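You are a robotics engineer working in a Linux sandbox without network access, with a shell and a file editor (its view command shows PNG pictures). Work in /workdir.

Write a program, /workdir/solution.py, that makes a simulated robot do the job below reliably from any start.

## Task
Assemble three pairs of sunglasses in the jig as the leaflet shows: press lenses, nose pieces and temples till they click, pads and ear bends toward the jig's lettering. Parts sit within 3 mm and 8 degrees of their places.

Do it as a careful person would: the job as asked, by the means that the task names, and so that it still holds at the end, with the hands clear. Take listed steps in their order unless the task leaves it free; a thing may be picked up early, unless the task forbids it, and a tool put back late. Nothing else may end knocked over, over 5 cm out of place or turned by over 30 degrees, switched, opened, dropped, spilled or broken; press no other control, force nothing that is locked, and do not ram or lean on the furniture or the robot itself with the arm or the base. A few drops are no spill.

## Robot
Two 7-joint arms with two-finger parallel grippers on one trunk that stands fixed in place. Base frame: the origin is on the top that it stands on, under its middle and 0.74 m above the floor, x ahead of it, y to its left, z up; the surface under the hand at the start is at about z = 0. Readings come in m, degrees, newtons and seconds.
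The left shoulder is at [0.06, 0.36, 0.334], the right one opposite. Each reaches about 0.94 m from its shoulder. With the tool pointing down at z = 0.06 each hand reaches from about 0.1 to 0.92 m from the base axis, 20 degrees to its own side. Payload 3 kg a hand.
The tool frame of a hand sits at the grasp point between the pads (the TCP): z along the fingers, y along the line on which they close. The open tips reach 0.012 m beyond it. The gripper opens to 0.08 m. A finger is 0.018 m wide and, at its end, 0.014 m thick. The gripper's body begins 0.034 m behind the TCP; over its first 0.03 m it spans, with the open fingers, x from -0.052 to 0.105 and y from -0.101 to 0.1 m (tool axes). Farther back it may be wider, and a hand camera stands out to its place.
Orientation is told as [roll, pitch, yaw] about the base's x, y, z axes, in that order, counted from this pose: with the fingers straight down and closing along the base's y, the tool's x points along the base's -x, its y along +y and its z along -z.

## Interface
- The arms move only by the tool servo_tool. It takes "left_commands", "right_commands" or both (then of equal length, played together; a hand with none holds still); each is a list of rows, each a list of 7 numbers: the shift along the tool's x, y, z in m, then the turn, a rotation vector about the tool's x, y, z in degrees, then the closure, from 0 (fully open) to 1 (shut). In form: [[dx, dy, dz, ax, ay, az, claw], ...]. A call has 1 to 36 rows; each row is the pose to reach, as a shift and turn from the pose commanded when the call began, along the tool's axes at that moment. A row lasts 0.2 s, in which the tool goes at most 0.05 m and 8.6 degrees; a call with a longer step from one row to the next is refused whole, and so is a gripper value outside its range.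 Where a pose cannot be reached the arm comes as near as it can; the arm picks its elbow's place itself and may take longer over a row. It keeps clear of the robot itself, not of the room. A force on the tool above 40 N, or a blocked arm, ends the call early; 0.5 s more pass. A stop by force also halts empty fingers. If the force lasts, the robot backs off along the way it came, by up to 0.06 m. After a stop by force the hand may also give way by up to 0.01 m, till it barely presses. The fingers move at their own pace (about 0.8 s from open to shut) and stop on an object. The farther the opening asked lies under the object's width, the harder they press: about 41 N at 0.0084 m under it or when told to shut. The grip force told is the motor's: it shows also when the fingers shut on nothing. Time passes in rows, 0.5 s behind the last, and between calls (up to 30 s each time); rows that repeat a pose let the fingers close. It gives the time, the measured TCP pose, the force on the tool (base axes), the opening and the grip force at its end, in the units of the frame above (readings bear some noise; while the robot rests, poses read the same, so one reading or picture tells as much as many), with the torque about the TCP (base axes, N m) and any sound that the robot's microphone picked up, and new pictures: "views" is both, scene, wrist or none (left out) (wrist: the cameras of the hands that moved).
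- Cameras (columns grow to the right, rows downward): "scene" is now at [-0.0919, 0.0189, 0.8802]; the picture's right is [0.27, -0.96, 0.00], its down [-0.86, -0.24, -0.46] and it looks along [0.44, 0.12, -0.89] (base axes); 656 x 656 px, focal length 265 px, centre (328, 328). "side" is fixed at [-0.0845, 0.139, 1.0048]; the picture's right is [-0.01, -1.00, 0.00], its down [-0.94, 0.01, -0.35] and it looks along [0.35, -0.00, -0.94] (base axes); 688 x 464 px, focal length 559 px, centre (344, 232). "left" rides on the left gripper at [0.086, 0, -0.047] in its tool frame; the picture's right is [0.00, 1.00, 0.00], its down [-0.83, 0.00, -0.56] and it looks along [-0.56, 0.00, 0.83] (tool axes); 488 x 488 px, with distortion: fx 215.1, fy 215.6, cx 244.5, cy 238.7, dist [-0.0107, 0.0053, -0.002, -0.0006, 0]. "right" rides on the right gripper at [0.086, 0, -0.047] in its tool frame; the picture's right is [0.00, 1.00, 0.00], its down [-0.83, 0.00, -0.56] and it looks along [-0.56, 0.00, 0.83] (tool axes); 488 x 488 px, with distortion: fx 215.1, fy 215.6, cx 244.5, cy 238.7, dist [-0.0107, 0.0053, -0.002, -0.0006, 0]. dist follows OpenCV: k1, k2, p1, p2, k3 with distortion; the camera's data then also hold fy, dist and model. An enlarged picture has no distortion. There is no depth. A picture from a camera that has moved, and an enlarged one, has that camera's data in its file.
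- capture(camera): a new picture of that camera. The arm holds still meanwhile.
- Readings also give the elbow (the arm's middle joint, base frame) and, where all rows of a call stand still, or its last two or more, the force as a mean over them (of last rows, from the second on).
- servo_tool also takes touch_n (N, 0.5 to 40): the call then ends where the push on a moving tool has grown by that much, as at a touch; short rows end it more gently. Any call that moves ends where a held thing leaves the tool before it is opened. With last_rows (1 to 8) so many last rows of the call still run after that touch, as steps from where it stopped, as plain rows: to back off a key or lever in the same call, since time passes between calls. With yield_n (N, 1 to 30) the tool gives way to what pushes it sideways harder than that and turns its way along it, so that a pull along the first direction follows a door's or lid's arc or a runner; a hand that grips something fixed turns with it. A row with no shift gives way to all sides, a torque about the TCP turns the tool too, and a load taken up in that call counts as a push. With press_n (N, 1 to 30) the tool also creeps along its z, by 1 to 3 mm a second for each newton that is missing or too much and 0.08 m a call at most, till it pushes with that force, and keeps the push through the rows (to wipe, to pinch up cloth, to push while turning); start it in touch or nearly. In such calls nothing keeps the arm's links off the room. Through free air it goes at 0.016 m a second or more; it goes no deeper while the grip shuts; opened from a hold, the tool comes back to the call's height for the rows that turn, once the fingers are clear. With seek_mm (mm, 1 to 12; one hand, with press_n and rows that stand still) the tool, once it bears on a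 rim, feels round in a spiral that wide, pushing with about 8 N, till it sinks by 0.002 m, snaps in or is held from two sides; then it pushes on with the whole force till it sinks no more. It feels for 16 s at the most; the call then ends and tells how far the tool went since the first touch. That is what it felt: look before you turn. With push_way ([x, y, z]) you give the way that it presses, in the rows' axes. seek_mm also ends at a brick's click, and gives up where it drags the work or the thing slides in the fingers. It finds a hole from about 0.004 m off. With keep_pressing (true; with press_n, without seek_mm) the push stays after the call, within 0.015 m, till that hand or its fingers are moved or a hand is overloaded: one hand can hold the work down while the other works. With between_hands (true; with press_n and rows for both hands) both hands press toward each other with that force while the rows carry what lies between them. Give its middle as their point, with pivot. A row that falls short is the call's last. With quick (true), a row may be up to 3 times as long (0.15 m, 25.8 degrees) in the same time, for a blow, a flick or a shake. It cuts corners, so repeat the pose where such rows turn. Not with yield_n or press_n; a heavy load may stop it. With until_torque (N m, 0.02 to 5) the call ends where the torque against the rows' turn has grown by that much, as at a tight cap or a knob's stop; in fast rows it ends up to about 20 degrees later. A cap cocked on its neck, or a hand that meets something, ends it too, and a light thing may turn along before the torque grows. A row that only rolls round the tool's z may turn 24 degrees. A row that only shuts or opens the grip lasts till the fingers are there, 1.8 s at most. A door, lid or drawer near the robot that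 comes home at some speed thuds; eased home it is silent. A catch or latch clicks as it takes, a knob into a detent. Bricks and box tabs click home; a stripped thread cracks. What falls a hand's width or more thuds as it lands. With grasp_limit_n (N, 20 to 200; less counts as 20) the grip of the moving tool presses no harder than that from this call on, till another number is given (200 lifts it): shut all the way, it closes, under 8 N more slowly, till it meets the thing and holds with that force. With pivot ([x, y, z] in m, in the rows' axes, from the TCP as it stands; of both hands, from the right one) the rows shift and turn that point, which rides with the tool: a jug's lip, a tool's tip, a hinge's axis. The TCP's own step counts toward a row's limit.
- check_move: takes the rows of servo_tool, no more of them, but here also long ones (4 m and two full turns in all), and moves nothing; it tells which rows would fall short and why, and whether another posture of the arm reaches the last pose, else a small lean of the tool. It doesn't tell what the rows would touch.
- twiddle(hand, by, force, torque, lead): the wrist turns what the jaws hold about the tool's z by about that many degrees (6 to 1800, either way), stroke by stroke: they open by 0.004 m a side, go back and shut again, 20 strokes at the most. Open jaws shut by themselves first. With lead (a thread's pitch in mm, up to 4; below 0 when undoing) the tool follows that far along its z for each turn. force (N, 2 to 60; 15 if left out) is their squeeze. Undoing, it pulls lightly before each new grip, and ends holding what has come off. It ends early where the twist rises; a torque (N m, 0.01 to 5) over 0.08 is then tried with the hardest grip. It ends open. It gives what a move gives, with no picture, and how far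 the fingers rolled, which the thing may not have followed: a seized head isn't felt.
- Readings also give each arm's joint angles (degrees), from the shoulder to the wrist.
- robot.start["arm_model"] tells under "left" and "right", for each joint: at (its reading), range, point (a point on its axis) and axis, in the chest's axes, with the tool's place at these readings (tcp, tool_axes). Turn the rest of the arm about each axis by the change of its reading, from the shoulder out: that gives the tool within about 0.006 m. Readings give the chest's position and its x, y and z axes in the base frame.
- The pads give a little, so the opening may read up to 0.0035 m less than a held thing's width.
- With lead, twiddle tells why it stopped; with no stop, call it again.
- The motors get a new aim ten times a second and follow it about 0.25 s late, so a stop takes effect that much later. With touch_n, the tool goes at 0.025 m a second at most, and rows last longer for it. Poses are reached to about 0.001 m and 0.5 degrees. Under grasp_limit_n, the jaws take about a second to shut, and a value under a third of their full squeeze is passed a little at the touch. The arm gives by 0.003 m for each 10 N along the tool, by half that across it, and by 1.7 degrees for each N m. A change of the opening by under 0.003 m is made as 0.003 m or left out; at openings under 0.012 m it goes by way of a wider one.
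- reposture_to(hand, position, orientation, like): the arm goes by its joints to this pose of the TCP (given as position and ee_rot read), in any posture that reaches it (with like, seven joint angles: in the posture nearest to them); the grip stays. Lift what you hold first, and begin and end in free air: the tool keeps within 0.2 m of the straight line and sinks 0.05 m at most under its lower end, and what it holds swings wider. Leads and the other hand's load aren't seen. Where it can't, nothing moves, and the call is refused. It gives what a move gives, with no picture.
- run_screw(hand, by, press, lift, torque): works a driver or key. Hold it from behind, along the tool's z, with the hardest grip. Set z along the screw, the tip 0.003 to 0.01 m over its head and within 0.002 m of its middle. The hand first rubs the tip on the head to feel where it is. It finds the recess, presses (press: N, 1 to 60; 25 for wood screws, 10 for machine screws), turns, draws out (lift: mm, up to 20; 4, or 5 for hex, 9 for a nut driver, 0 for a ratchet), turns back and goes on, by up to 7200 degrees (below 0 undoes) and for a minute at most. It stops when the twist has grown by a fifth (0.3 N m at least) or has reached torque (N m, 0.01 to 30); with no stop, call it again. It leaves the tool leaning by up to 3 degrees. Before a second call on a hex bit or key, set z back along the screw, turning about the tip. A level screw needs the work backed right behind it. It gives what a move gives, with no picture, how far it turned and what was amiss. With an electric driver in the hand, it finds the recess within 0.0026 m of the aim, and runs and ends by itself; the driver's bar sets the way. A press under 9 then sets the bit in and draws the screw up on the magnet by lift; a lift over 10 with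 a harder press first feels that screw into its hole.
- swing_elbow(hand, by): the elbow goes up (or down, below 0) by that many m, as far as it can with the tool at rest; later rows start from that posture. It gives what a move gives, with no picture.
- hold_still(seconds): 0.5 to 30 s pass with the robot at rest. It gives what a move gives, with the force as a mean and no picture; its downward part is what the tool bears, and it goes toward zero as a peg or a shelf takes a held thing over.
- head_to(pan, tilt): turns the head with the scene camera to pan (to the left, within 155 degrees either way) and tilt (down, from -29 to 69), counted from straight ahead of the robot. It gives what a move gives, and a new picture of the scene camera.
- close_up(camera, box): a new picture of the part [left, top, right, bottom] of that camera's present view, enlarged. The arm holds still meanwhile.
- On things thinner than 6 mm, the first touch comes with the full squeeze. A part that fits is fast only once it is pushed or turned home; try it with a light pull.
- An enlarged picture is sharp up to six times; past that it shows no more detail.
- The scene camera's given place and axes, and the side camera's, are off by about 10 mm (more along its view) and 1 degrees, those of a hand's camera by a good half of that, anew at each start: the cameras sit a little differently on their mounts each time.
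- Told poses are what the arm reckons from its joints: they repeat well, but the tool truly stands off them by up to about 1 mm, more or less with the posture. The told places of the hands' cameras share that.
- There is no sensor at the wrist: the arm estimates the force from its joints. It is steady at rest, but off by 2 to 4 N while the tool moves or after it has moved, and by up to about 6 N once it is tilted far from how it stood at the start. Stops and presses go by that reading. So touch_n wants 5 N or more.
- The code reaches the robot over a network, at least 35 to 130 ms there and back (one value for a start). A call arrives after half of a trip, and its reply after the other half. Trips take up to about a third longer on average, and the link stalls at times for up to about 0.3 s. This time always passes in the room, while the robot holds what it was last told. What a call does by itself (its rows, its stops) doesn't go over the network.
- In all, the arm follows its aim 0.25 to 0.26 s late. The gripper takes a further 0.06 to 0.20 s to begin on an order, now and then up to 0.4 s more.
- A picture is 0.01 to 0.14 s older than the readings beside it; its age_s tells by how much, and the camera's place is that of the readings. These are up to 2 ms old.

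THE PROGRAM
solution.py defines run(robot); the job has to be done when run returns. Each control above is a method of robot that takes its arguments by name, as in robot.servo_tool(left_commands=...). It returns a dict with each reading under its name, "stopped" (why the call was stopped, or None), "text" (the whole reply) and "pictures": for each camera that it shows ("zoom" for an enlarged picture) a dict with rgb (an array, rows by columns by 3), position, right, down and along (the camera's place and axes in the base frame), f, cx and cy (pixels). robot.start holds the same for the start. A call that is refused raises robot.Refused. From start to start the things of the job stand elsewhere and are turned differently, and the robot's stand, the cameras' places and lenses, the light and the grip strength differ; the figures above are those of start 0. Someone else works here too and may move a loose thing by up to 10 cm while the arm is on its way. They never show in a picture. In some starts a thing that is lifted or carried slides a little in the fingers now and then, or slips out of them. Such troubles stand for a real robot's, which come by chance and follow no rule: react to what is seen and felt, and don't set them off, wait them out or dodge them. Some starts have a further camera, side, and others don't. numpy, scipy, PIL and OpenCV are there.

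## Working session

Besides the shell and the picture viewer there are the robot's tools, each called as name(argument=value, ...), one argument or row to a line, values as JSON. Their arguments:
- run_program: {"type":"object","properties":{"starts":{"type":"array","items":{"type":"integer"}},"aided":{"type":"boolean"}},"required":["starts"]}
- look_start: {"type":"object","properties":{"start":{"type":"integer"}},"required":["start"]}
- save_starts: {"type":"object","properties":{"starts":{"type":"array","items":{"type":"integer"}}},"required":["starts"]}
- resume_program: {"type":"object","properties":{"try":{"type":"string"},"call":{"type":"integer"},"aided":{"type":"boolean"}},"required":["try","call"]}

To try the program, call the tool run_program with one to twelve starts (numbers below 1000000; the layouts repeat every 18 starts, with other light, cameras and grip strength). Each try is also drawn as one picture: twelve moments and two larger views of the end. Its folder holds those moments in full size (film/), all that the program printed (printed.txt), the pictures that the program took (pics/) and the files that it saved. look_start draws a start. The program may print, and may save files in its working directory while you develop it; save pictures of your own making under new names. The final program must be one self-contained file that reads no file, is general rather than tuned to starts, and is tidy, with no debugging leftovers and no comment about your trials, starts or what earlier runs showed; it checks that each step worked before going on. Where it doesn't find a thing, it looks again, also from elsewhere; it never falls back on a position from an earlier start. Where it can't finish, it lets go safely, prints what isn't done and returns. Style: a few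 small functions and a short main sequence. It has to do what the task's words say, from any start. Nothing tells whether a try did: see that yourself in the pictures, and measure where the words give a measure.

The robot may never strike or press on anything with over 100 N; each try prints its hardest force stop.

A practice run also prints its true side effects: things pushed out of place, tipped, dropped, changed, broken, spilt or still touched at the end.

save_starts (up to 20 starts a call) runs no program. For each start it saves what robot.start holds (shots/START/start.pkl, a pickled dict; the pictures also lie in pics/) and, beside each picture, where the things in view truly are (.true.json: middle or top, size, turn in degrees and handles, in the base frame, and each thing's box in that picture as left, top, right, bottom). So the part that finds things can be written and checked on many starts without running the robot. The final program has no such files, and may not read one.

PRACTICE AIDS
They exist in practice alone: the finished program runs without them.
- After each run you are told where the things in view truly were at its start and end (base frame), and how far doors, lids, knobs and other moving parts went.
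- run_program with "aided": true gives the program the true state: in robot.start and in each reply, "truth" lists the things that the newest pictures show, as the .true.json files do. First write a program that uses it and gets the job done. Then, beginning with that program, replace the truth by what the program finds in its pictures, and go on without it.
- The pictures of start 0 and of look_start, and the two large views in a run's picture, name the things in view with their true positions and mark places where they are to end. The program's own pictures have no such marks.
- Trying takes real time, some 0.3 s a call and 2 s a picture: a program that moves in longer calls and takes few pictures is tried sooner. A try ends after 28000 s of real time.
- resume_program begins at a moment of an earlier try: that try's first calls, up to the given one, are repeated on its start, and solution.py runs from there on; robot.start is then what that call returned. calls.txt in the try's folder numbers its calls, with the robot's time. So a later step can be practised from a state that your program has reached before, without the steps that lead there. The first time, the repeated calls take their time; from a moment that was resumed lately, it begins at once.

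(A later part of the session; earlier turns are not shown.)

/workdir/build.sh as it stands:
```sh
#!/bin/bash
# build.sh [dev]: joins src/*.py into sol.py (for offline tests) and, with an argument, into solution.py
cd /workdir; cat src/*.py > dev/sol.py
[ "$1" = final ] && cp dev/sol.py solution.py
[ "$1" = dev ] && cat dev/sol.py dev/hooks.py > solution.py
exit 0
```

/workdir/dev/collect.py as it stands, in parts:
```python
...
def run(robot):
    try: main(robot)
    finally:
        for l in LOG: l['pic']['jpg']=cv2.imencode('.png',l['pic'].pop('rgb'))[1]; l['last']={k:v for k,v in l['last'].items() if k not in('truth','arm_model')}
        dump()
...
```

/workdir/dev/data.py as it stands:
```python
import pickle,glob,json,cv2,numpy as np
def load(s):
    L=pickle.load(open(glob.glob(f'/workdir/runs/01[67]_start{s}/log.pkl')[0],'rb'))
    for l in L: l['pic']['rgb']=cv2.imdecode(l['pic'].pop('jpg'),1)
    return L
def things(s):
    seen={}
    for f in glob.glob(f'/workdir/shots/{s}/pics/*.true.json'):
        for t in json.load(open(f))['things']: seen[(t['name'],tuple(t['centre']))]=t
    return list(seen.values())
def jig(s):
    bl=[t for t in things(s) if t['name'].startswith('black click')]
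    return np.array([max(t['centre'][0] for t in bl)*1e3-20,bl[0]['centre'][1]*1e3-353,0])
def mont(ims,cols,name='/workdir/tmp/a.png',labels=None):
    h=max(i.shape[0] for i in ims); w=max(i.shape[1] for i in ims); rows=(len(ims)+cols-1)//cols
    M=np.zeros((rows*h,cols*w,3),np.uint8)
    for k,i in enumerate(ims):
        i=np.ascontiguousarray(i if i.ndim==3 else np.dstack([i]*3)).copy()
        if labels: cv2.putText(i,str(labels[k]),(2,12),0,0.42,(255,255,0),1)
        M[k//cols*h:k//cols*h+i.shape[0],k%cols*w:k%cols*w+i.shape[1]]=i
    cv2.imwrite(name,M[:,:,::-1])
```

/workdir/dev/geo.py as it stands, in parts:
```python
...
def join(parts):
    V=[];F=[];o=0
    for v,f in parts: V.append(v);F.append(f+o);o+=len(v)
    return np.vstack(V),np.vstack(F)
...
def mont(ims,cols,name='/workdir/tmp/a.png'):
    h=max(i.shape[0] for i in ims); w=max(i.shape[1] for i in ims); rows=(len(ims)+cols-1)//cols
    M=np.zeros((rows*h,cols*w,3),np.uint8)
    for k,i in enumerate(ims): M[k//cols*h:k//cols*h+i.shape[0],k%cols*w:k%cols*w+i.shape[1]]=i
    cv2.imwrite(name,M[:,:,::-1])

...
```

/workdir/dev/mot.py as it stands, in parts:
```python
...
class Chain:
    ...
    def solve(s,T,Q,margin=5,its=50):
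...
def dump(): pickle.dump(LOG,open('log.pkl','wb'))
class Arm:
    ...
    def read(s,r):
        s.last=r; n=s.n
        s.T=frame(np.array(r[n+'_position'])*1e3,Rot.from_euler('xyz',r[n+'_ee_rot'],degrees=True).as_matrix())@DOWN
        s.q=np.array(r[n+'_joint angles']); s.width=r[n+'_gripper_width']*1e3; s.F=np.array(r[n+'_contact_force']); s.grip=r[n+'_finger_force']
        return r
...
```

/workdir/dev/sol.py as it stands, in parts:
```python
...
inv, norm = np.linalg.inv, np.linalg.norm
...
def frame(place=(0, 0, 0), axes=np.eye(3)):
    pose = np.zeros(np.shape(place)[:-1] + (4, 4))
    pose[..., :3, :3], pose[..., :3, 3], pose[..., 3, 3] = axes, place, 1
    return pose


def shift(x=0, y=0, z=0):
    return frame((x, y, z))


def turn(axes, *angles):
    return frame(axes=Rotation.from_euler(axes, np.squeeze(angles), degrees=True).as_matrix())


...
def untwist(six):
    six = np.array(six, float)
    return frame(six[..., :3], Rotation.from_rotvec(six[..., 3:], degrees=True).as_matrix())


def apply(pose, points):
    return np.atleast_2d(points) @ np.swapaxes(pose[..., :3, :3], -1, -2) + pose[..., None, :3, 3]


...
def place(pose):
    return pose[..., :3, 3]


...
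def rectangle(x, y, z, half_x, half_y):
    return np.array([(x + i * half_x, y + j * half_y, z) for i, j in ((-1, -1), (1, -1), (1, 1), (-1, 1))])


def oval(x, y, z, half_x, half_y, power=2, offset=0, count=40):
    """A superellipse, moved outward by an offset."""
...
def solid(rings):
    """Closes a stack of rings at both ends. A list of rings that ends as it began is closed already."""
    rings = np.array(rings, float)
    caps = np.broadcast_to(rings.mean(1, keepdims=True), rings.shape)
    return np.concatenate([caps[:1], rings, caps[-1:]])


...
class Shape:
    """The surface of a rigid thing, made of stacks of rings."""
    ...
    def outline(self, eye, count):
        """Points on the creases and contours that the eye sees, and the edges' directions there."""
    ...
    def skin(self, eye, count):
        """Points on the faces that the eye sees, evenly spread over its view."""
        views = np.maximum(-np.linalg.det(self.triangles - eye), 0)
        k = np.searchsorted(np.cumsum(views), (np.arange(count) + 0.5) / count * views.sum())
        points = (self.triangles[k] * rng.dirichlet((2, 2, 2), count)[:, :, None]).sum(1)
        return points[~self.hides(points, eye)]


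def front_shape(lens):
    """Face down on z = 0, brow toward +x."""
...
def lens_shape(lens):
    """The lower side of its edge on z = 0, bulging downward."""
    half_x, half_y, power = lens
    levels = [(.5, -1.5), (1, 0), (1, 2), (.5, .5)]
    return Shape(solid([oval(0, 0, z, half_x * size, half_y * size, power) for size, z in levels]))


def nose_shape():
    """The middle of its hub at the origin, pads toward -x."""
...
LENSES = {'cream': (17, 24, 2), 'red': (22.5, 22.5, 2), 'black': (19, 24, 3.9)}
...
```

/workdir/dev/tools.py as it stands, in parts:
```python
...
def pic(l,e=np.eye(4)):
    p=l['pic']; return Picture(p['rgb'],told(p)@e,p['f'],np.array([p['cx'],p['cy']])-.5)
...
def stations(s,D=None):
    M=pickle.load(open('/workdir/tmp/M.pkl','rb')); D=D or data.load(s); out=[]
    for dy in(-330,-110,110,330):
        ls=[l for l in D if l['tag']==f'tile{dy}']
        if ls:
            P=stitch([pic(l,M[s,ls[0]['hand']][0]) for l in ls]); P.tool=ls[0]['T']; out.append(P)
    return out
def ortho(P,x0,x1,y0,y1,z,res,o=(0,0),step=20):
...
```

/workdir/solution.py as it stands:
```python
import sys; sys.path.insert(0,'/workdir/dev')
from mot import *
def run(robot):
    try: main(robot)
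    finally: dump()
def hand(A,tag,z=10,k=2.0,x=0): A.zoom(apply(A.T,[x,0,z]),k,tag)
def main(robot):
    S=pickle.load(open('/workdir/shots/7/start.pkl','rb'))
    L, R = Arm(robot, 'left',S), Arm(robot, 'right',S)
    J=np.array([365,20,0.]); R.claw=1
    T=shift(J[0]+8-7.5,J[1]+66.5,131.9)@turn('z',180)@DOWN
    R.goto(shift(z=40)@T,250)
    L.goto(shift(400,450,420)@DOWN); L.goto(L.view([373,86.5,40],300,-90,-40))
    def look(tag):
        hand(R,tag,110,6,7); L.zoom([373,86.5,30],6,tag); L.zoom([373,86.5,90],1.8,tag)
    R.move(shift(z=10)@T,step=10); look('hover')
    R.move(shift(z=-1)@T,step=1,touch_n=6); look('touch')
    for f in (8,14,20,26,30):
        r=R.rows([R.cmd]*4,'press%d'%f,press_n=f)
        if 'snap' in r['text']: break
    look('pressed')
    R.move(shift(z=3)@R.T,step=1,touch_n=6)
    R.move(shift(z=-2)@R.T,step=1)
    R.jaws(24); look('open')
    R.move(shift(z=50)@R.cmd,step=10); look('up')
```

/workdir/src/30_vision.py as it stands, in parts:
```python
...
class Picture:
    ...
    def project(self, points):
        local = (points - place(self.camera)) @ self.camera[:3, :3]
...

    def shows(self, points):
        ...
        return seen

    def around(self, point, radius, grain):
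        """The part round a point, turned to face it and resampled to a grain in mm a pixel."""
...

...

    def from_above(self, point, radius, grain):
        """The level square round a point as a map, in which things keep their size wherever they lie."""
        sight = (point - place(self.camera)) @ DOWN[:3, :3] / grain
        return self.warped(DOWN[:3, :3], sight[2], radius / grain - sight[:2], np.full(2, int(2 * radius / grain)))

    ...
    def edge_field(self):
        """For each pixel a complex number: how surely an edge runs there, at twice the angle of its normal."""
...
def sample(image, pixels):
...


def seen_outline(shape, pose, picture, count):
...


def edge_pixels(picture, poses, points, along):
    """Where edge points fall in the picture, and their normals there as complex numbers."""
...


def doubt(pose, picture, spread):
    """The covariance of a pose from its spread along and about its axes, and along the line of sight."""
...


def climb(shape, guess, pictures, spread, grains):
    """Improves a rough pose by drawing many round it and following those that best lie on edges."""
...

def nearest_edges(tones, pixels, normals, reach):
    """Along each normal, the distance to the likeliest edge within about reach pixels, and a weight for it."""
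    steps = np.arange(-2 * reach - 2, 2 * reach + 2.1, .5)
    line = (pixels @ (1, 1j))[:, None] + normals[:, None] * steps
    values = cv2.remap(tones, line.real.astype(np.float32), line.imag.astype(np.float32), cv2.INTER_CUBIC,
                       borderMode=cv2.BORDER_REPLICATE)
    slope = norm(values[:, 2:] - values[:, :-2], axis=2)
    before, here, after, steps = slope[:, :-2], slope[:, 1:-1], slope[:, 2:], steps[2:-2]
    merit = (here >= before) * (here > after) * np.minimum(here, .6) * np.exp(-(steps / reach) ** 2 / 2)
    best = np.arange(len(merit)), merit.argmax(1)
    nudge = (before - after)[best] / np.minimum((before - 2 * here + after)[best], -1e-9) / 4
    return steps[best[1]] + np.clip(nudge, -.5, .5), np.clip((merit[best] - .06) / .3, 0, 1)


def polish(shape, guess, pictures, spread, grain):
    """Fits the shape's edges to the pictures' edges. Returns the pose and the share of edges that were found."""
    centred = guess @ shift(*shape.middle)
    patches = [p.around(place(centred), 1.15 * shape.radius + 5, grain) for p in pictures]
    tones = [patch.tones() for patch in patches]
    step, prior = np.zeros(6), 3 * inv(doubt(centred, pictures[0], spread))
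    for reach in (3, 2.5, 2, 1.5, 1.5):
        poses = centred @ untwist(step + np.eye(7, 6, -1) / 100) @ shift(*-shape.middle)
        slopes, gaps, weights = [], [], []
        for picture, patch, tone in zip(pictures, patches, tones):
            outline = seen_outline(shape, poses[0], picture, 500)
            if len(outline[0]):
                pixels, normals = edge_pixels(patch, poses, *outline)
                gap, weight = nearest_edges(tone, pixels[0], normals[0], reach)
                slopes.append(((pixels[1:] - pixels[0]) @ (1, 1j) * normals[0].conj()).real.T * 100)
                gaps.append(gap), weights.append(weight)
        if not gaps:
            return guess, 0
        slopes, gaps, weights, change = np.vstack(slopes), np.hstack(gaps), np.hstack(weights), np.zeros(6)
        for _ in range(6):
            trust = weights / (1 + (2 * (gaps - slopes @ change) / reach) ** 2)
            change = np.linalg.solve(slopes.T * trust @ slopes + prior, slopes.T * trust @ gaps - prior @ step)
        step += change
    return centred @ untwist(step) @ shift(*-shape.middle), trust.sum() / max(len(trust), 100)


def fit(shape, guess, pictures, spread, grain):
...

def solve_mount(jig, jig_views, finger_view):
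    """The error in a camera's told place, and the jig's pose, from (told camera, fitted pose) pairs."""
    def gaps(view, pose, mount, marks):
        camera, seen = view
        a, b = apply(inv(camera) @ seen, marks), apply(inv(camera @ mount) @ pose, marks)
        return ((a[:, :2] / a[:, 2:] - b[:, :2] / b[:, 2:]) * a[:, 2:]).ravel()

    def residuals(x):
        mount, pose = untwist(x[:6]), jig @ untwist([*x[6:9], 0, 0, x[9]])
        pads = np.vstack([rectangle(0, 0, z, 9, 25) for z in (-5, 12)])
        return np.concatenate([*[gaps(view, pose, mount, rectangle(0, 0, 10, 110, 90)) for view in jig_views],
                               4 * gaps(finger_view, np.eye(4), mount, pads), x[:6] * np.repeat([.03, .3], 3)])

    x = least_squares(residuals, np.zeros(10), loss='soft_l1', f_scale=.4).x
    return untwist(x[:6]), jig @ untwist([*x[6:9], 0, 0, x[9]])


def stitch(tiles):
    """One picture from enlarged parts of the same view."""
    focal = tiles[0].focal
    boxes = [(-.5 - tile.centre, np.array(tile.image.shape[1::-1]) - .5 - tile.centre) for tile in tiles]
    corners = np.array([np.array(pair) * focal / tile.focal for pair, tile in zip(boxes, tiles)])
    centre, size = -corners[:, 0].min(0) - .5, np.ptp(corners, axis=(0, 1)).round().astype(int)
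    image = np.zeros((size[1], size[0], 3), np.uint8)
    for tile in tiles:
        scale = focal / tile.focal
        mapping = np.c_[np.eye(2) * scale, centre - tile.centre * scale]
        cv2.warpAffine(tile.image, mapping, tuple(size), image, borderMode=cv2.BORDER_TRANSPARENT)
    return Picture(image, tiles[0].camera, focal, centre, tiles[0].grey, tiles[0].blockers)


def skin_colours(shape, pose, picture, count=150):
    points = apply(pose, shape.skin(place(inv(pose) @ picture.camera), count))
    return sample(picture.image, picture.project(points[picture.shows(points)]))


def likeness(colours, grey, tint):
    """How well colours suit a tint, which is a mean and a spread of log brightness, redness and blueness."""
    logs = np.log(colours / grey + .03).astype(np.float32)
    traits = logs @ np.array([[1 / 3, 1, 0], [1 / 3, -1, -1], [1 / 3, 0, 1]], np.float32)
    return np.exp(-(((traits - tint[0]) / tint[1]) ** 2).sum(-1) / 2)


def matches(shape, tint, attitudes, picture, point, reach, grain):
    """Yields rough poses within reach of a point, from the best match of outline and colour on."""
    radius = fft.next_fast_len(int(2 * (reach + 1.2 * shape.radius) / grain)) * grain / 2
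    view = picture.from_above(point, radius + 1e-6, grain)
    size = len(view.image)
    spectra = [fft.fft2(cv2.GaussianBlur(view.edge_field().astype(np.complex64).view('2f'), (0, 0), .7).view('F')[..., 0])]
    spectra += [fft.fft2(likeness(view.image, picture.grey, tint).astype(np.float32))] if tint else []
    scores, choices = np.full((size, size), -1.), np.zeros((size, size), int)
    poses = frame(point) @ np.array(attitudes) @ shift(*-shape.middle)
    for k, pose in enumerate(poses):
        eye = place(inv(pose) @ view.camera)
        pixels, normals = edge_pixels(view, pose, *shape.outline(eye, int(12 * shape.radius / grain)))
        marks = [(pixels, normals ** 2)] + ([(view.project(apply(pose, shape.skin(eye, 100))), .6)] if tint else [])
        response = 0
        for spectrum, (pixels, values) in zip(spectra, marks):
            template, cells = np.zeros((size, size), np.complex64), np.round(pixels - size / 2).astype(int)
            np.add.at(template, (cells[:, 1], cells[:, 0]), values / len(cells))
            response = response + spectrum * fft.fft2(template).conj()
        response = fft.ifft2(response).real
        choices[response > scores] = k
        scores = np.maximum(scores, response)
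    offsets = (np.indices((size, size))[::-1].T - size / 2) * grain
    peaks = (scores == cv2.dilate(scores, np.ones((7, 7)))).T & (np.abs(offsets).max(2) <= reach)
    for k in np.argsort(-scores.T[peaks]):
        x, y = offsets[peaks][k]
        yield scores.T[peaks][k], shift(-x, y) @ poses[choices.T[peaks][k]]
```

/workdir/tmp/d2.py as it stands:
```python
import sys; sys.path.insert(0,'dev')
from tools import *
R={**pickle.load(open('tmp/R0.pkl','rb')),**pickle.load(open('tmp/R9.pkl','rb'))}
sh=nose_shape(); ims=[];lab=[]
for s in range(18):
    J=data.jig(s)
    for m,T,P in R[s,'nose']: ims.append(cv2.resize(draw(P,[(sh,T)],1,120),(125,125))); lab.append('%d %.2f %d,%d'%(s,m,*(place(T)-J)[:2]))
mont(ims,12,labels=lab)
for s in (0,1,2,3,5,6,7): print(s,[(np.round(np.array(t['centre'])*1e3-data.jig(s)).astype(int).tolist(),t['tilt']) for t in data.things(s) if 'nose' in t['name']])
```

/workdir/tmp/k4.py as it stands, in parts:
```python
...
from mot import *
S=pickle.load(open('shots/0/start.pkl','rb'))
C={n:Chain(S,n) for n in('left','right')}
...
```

View /workdir/tmp/a.png

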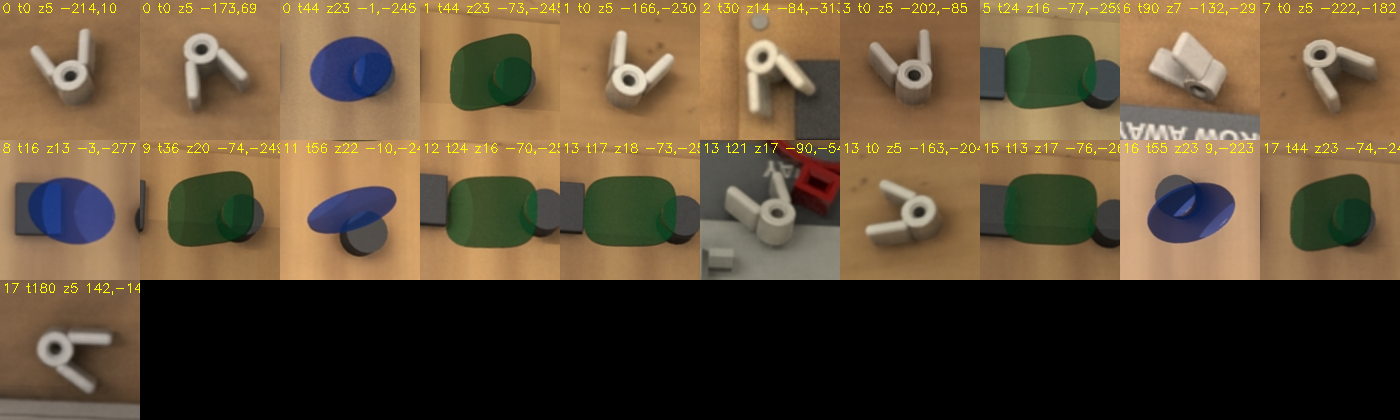

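```bash
cd /workdir; python - <<'E'
s=open('src/30_vision.py').read()
a=s.index('def nearest_edges'); b=s.index('def solve_mount')
s=s[:a]+'''def nearest_edges(tones, pixels, normals, reach):
    """Along each normal, the distance to the likeliest edge within about reach pixels, and a weight for it."""
    steps = np.arange(-2 * reach - 2, 2 * reach + 2.1, .5)
    line = (pixels @ (1, 1j))[:, None] + normals[:, None] * steps
    values = cv2.remap(tones, line.real.astype(np.float32), line.imag.astype(np.float32), cv2.INTER_CUBIC,
                       borderMode=cv2.BORDER_REPLICATE)
    slope = norm(values[:, 2:] - values[:, :-2], axis=2)
    before, here, after, steps = slope[:, :-2], slope[:, 1:-1], slope[:, 2:], steps[2:-2]
    merit = (here >= before) * (here > after) * np.minimum(here, .6) * np.exp(-(steps / reach) ** 2 / 2)
    best = np.arange(len(merit)), merit.argmax(1)
    nudge = (before - after)[best] / np.minimum((before - 2 * here + after)[best], -1e-9) / 4
    return steps[best[1]] + np.clip(nudge, -.5, .5), np.clip((merit[best] - .06) / .3, 0, 1)


def polish(shape, guess, pictures, spread, grain):
    """Fits the shape's edges to the nearest edges in the pictures."""
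    centred = guess @ shift(*shape.middle)
    patches = [picture.around(place(centred), 1.15 * shape.radius + 5, grain) for picture in pictures]
    tones = [patch.tones() for patch in patches]
    step, prior = np.zeros(6), 3 * inv(doubt(centred, pictures[0], spread))
    for reach in (3, 2.5, 2, 1.5, 1.5):
        poses = centred @ untwist(step + np.eye(7, 6, -1) / 100) @ shift(*-shape.middle)
        table = np.zeros((0, 8))
        for picture, patch, tone in zip(pictures, patches, tones):
            pixels, normals = edge_pixels(patch, poses, *seen_outline(shape, poses[0], picture, 400))
            if normals.size:
                slopes = ((pixels[1:] - pixels[0]) @ (1, 1j) * normals[0].conj()).real * 100
                table = np.vstack([table, np.column_stack([*slopes, *nearest_edges(tone, pixels[0], normals[0], reach)])])
        slopes, gaps, weights, change = table[:, :6], table[:, 6], table[:, 7], np.zeros(6)
        for _ in range(6):
            trust = weights / (1 + (2 * (gaps - slopes @ change) / reach) ** 2)
            change = np.linalg.solve(slopes.T * trust @ slopes + prior, slopes.T * trust @ gaps - prior @ step)
        step += change
    return centred @ untwist(step) @ shift(*-shape.middle)


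def fit(shape, guess, pictures, spread, grain):
    """The pose near a guess that suits the pictures best."""
    rough = climb(shape, guess, pictures, spread, (4 * grain, 2.5 * grain, 1.5 * grain))
    return polish(shape, rough, pictures, spread, grain)


def support(shape, pose, picture, grain):
    """From 0 to 1, how well the picture shows the shape's edges on all of its sides."""
    patch = picture.around(apply(pose, shape.middle)[0], 1.15 * shape.radius + 5, grain)
    pixels, normals = edge_pixels(patch, pose, *seen_outline(shape, pose, picture, 400))
    if len(pixels) < 30:
        return 0
    gaps, weights = nearest_edges(patch.tones(), pixels, normals, 1.5)
    found = weights / (1 + gaps ** 2) * (np.cos(np.angle(sample(patch.edge_field(), pixels) / normals ** 2)) > .6)
    outward = normals * np.sign(((pixels - patch.centre) @ (1, 1j) / normals).real)
    sides = (np.angle(outward) / np.pi * 3 + 3).astype(int) % 6
    counts = np.bincount(sides)
    return np.exp(np.average(np.log(np.bincount(sides, found) / (counts + 1e-9) + .02), weights=np.minimum(counts, 12)))


'''+s[b:]
a=s.index('def matches')
s=s[:a]+'''def correlate(spectrum, pixels, values):
    """The mean of a map times the values at some pixels, for every shift of those pixels."""
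    template = np.zeros(spectrum.shape, np.complex64)
    columns, rows = np.round(pixels - len(spectrum) / 2).astype(int).T
    np.add.at(template, (rows, columns), values / len(pixels))
    return spectrum * fft.fft2(template).conj()


def matches(shape, tint, attitudes, picture, point, reach, grain):
    """Rough poses within reach of a point, from the best match of outline and colour on."""
    size = fft.next_fast_len(int(2 * (reach + 1.3 * shape.radius) / grain))
    view = picture.from_above(point, size, grain)
    edges = fft.fft2(view.edge_field().astype(np.complex64))
    colour = fft.fft2(likeness(view.image, picture.grey, tint))
    surround = correlate(colour, view.project(oval(*point, shape.radius, shape.radius)), -.4)
    poses, scores = frame(point) @ np.array(attitudes) @ shift(*-shape.middle), []
    for pose in poses:
        eye = place(inv(pose) @ view.camera)
        pixels, normals = edge_pixels(view, pose, *shape.outline(eye, int(12 * shape.radius / grain)))
        inside = correlate(colour, view.project(apply(pose, shape.skin(eye, 100))), .6)
        scores.append(fft.ifft2(correlate(edges, pixels, normals ** 2) + inside + surround).real)
    best, choice = np.max(scores, 0), np.argmax(scores, 0)
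    rows, columns = np.nonzero(best == cv2.dilate(best, np.ones((9, 9))))
    offsets = np.c_[size / 2 - columns, rows - size / 2, 0 * rows] * grain
    return [frame(offsets[k]) @ poses[choice[rows[k], columns[k]]] for k in np.argsort(-best[rows, columns])
            if np.abs(offsets[k]).max() <= reach]


'''
s=s.replace('''    def from_above(self, point, radius, grain):
        """The level square round a point as a map, in which things keep their size wherever they lie."""''','''    def from_above(self, point, size, grain):
        """A map of the level square round a point, in which things keep their size wherever they lie."""''')
s=s.replace("radius / grain - sight[:2], np.full(2, int(2 * radius / grain)))","size / 2 - sight[:2], np.full(2, size))")
s=s.replace("return np.exp(-(((traits - tint[0]) / tint[1]) ** 2).sum(-1) / 2)","return np.exp(-(((traits - tint[0]) / tint[1]) ** 2).sum(-1) / 2).astype(np.float32)")
open('src/30_vision.py','w').write(s)
E
./build.sh; cat > tmp/d1.py <<'E'
import sys; sys.path.insert(0,'dev')
from tools import *
def yaws(step,full=360,rests=(np.eye(4),)): return [turn('z',a)@r for r in rests for a in range(0,full,step)]
LEAF=Shape(solid([rectangle(265,30,0,122,215),rectangle(375,30,210,12,215)]))
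K={}
for c,t in zip(LENSES,[((-.08,.08,-.16),(.35,.1,.1)),((-1.1,1.05,-.08),(.5,.35,.2)),((-1.6,.1,-.1),(.5,.2,.2))]): K[c+' sunglass']=(front_shape(LENSES[c]),t,[yaws(5)],1.8,1,14)
for c,l,t in zip(LENSES,('blue','brown','green'),[((-.7,-.25,.7),(.45,.3,.35)),((-1,.45,-.45),(.4,.17,.17)),((-1,-.45,-.4),(.45,.25,.25))]): K[l]=(lens_shape(LENSES[c]),t,[yaws(30,180),yaws(30,360,[turn('x',45)])],1.8,2,22)
K['nose']=(nose_shape(),((.25,.02,-.01),(.35,.08,.08)),[yaws(15),yaws(15,360,[turn('x',90)@turn('z',-17.6)])],.9,3,10)
def merit(sh,tint,T,P):
    c=skin_colours(sh,T,P); return support(sh,T,P,.45)*(likeness(c,P.grey,tint).mean() if len(c) else 0)**.5
R={}
for s in map(int,sys.argv[2:]):
    St=pickle.load(open(f'tmp/St{s}.pkl','rb')); J=data.jig(s)
    for P in St: P.blockers=[(LEAF,shift(*J))]
    o=''; ims=[]
    for k,(sh,tint,atts,grain,n,z) in K.items():
        if sys.argv[1] not in k and sys.argv[1]!='all': continue
        found=[]
        for P in St:
            for x in(-130,90):
              for att in atts:
                for T in [T for T in matches(sh,tint,att,P,np.array([J[0]+x,P.camera[1,3],z]),115,grain) if P.shows(apply(T,sh.middle))[0]][:n+1]:
                    c=skin_colours(sh,T,P)
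                    if len(c)<10 or likeness(c,P.grey,tint).mean()<.15: continue
                    T=fit(sh,T,[P],(2,2,2,15,15,6,8),.45); found.append((merit(sh,tint,T,P),0,0,T,P))
        found.sort(key=lambda a:-a[0]); keep=[]
        for f in found:
            if all(norm(place(f[3]-g[3])[:2])>15 for g in keep): keep.append(f)
        tr=[np.array(t['centre'])*1e3 for t in data.things(s) if k in t['name']]
        err=[min(norm((apply(f[3],sh.middle)[0]-c)[:2]) for f in keep[:n]) for c in tr]
        o+=' %s %s|%.2f e%.0f'%(k[:3],' '.join('%.2f'%f[0] for f in keep[:n]),keep[n][0] if len(keep)>n else 0,max(err))
        R[s,k]=[(f[0],f[3],f[4].around(place(f[3]),sh.radius*1.5,.3)) for f in keep[:n+1]]
    print(s,o,flush=True)
pickle.dump(R,open('tmp/R%s.pkl'%sys.argv[2],'wb'))
E
export OMP_NUM_THREADS=1; time (python tmp/d1.py all 0 1 2 3 4 5 6 7 8 > tmp/o1 2>&1 & python tmp/d1.py all 9 10 11 12 13 14 15 16 17 > tmp/o2 2>&1; wait); cat tmp/o1 tmp/o2; sed -i '$d' tmp/d2.py; python tmp/d2.py
```

```text
0  cre 0.53|0.14 e0 red 0.51|0.14 e0 bla 0.44|0.13 e1 blu 0.91 0.74|0.00 e5 bro 0.82 0.76|0.23 e1 gre 0.77 0.73|0.00 e3 nos 0.52 0.46 0.37|0.21 e2
1  cre 0.37|0.08 e1 red 0.47|0.11 e0 bla 0.41|0.10 e2 blu 0.90 0.89|0.00 e1 bro 0.79 0.73|0.32 e2 gre 0.70 0.54|0.11 e2 nos 0.55 0.51 0.41|0.21 e2
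2  cre 0.57|0.16 e1 red 0.49|0.11 e1 bla 0.44|0.12 e1 blu 0.88 0.87|0.00 e3 bro 0.82 0.62|0.43 e2 gre 0.74 0.67|0.00 e3 nos 0.55 0.52 0.38|0.17 e5
3  cre 0.45|0.10 e1 red 0.40|0.13 e1 bla 0.39|0.05 e2 blu 0.90 0.88|0.00 e1 bro 0.78 0.73|0.22 e1 gre 0.75 0.71|0.00 e3 nos 0.59 0.58 0.48|0.19 e1
4  cre 0.55|0.09 e1 red 0.40|0.00 e0 bla 0.24|0.15 e4 blu 0.91 0.86|0.00 e1 bro 0.82 0.68|0.25 e1 gre 0.79 0.71|0.00 e2 nos 0.54 0.52 0.35|0.22 e3
5  cre 0.51|0.13 e0 red 0.30|0.10 e5 bla 0.41|0.13 e1 blu 0.90 0.90|0.00 e1 bro 0.85 0.81|0.23 e1 gre 0.77 0.70|0.13 e2 nos 0.63 0.60 0.51|0.24 e2
6  cre 0.54|0.14 e1 red 0.50|0.14 e1 bla 0.37|0.08 e1 blu 0.92 0.91|0.00 e1 bro 0.79 0.75|0.25 e1 gre 0.78 0.71|0.00 e2 nos 0.55 0.54 0.40|0.21 e4
7  cre 0.54|0.14 e2 red 0.52|0.13 e2 bla 0.29|0.14 e3 blu 0.93 0.86|0.00 e1 bro 0.80 0.76|0.33 e1 gre 0.78 0.70|0.00 e2 nos 0.58 0.41 0.38|0.19 e3
8  cre 0.48|0.12 e1 red 0.42|0.10 e1 bla 0.40|0.13 e0 blu 0.86 0.78|0.00 e2 bro 0.82 0.76|0.21 e2 gre 0.76 0.70|0.00 e3 nos 0.56 0.55 0.52|0.18 e4
9  cre 0.51|0.19 e2 red 0.42|0.09 e2 bla 0.41|0.14 e1 blu 0.88 0.87|0.00 e1 bro 0.86 0.66|0.30 e1 gre 0.73 0.61|0.00 e3 nos 0.57 0.55 0.55|0.22 e4
10  cre 0.55|0.13 e1 red 0.47|0.14 e0 bla 0.32|0.10 e2 blu 0.91 0.89|0.00 e1 bro 0.84 0.70|0.30 e1 gre 0.78 0.73|0.00 e2 nos 0.56 0.53 0.45|0.20 e3
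11  cre 0.52|0.17 e1 red 0.47|0.09 e1 bla 0.44|0.12 e1 blu 0.89 0.26|0.00 e10 bro 0.84 0.76|0.20 e2 gre 0.78 0.71|0.00 e3 nos 0.63 0.48 0.40|0.19 e6
12  cre 0.46|0.14 e1 red 0.43|0.12 e2 bla 0.42|0.11 e1 blu 0.90 0.88|0.00 e2 bro 0.84 0.72|0.28 e1 gre 0.76 0.70|0.14 e3 nos 0.53 0.53 0.20|0.18 e3
13  cre 0.58|0.17 e1 red 0.44|0.15 e1 bla 0.41|0.14 e2 blu 0.91 0.90|0.00 e2 bro 0.76 0.72|0.30 e1 gre 0.76 0.68|0.23 e2 nos 0.59 0.50 0.37|0.18 e11
14  cre 0.51|0.16 e1 red 0.46|0.12 e1 bla 0.37|0.09 e1 blu 0.90 0.88|0.00 e1 bro 0.80 0.72|0.29 e1 gre 0.76 0.71|0.00 e2 nos 0.55 0.48 0.47|0.20 e9
15  cre 0.52|0.13 e1 red 0.51|0.16 e1 bla 0.32|0.13 e0 blu 0.91 0.85|0.00 e2 bro 0.74 0.68|0.41 e1 gre 0.71 0.68|0.08 e3 nos 0.47 0.44 0.38|0.18 e16
16  cre 0.56|0.12 e2 red 0.46|0.15 e1 bla 0.49|0.13 e1 blu 0.89 0.52|0.00 e2 bro 0.86 0.76|0.10 e1 gre 0.79 0.74|0.00 e2 nos 0.57 0.44 0.41|0.21 e5
17  cre 0.14|0.12 e67 red 0.46|0.14 e0 bla 0.44|0.08 e1 blu 0.87 0.86|0.00 e2 bro 0.78 0.75|0.45 e1 gre 0.76 0.55|0.00 e3 nos 0.54 0.54 0.51|0.19 e5
real	2m40.690s
user	5m11.623s
sys	0m3.859s
```

View /workdir/tmp/a.png

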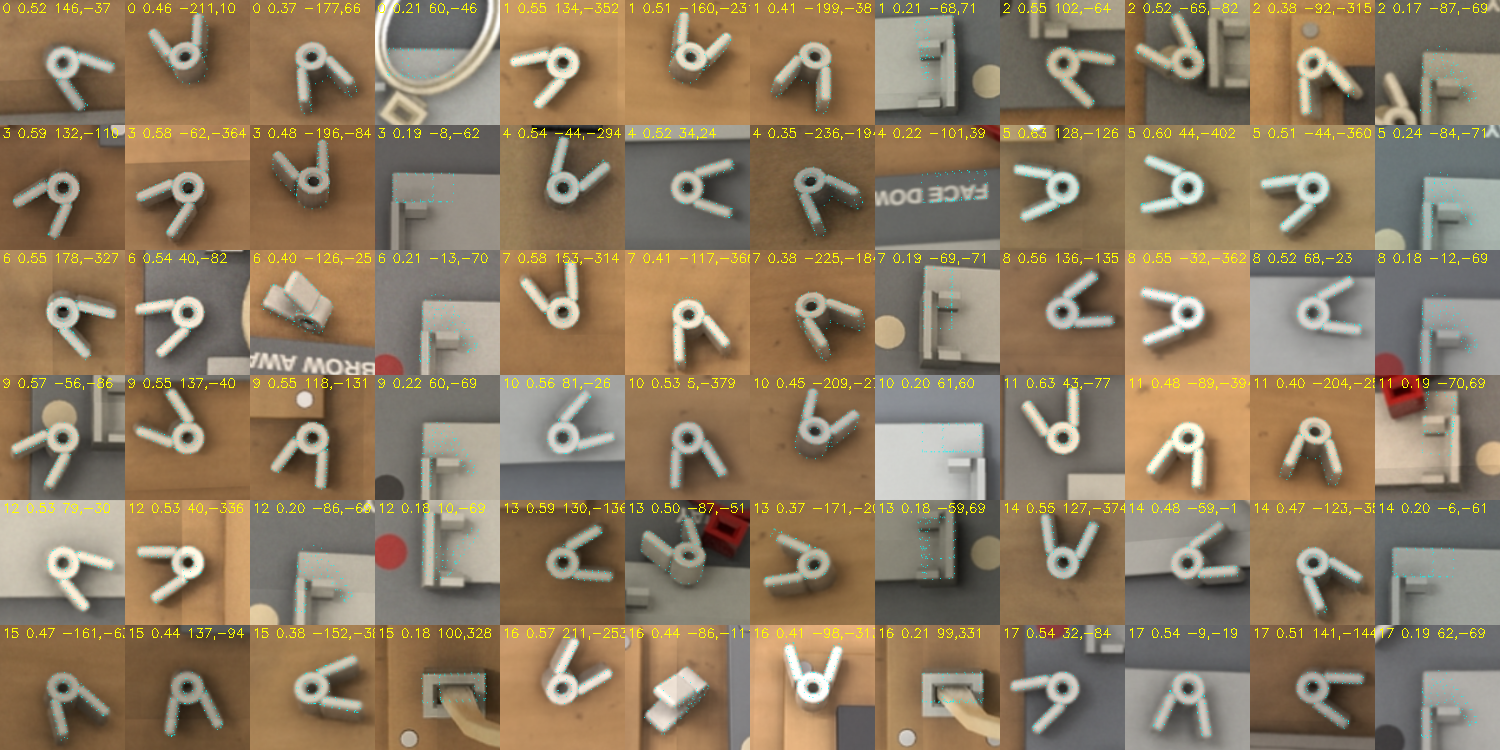

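```bash
cd /workdir; cat > tmp/d3.py <<'E'
import sys; sys.path.insert(0,'dev')
from tools import *
ims=[]
for s in(12,17):
    St=pickle.load(open(f'tmp/St{s}.pkl','rb')); J=data.jig(s)
    ims.append(np.hstack([ortho(P,-270,250,y-110-(40 if y==-330 else 0),y+110,10,1.1,J,0) for P,y in zip(St[::-1],(330,110,-110,-330))]))
    print([(t['name'][:5],(np.array(t['centre'])*1e3-J).round().tolist(),t['tilt']) for t in data.things(s) if 'front' in t['name'] or 'nose' in t['name']])
mont(ims,2)
E
python tmp/d3.py
```

```text
[('black', [-109.0, 133.0, 16.0], 19), ('red s', [-175.0, -63.0, 6.0], 0), ('cream', [-179.0, 326.0, 6.0], 0), ('nose ', [81.0, -29.0, 18.0], 0), ('nose ', [41.0, -342.0, 5.0], 0)]
[('black', [-132.0, -9.0, 14.0], 7), ('red s', [10.0, 194.0, 24.0], 0), ('cream', [-92.0, 442.0, 6.0], 0), ('nose ', [-3.0, -24.0, 18.0], 0), ('nose ', [142.0, -140.0, 5.0], 180)]
```

View /workdir/tmp/a.png

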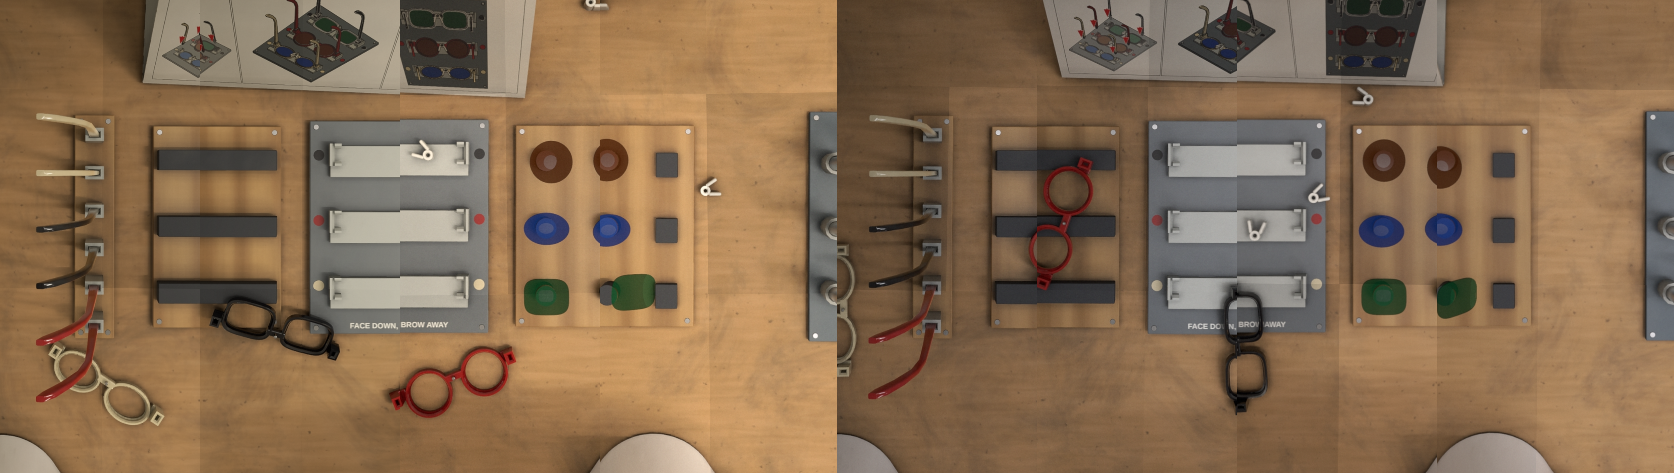

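```bash
cd /workdir; python - <<'E'
s=open('src/30_vision.py').read()
a=s.index('def stitch'); b=s.index('def skin_colours')
open('dev/tools.py','a').write(s[a:b])
open('src/30_vision.py','w').write(s[:a]+s[b:])
E
./build.sh; cat > tmp/h1.py <<'E'
import sys; sys.path.insert(0,'dev')
from tools import *
M=pickle.load(open('tmp/M.pkl','rb'))
L=pickle.load(open('runs/019_start7/log.pkl','rb')); L2=pickle.load(open('runs/014_start7/log.pkl','rb'))
def rect_(P,T,ax,x0,x1,z0,z1,res,off):
    gx=np.arange(x0,x1,res)+res/2; gz=np.arange(z0,z1,res)+res/2
    a,z=np.meshgrid(gx,gz); X=np.stack([a,0*a+off,z] if ax==0 else [0*a+off,a,z],-1)
    im=cv2.remap(P.image,P.project(apply(T,X)).astype(np.float32),None,cv2.INTER_CUBIC); ov=im.copy()
    for x in range(int(np.ceil(x0/20))*20,int(x1)+1,20): cv2.line(ov,(int((x-x0)/res),0),(int((x-x0)/res),9999),(0,255,255),1); cv2.putText(im,str(x),(int((x-x0)/res)+1,10),0,.35,(255,0,0))
    for z in range(int(np.ceil(z0/20))*20,int(z1)+1,20): cv2.line(ov,(0,int((z-z0)/res)),(9999,int((z-z0)/res)),(0,255,255),1); cv2.putText(im,str(z),(0,int((z-z0)/res)-1),0,.35,(255,0,0))
    return cv2.addWeighted(im,.75,ov,.25,0)
m=M[7,'left'][0]
mont([rect_(pic(L[2],m),L[0]['T'],0,-80,130,-120,20,.35,0),rect_(pic(L2[14],m),L2[14]['other'],1,-110,110,-120,20,.35,0)],2)
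print(place(inv(L[0]['T'])@pic(L[2],m).camera))
S=pickle.load(open('shots/0/start.pkl','rb')); print(S['arm_model']['right']); print([k for k in S])
E
python tmp/h1.py
```

```text
[  -0.42 -294.31  -12.45]
{'at': [33.32, 1.97, 4.75, 124.65, -0.23, 53.36, 38.22], 'range': [[-164.0, 164.0], [-99.0, 99.0], [-164.0, 164.0], [6.0, 174.0], [-164.0, 164.0], [-33.0, 179.0], [-209.0, 119.0]], 'point': [[0.06, -0.36, 0.0], [0.06, -0.36, 0.0], [0.0691, -0.354, 0.3158], [0.134, -0.3032, 0.313], [0.4151, -0.0824, 0.1503], [0.4151, -0.0824, 0.1503], [0.4843, -0.028, 0.0433]], 'axis': [[0.0, 0.0, 1.0], [-0.5493, 0.8356, 0.0], [0.0287, 0.0189, 0.9994], [-0.6166, 0.7873, 0.0028], [0.631, 0.4963, -0.5963], [-0.6184, 0.7858, -0.0004], [0.0006, 0.0, -1.0]], 'slides': [False, False, False, False, False, False, False], 'tcp': [0.4844, -0.028, -0.0567], 'tool_axes': [[-1.0, 0.0003, -0.0006], [0.0003, 1.0, 0.0], [0.0006, 0.0, -1.0]]}
['stopped', 'text', 't', 'left_position', 'left_ee_rot', 'left_contact_force', 'left_torque', 'left_gripper_width', 'left_finger_force', 'left_joint angles', 'left_elbow', 'right_position', 'right_ee_rot', 'right_contact_force', 'right_torque', 'right_gripper_width', 'right_finger_force', 'right_joint angles', 'right_elbow', 'chest position', 'chest axes', 'head pan, tilt', 'pictures', 'arm_model']
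```

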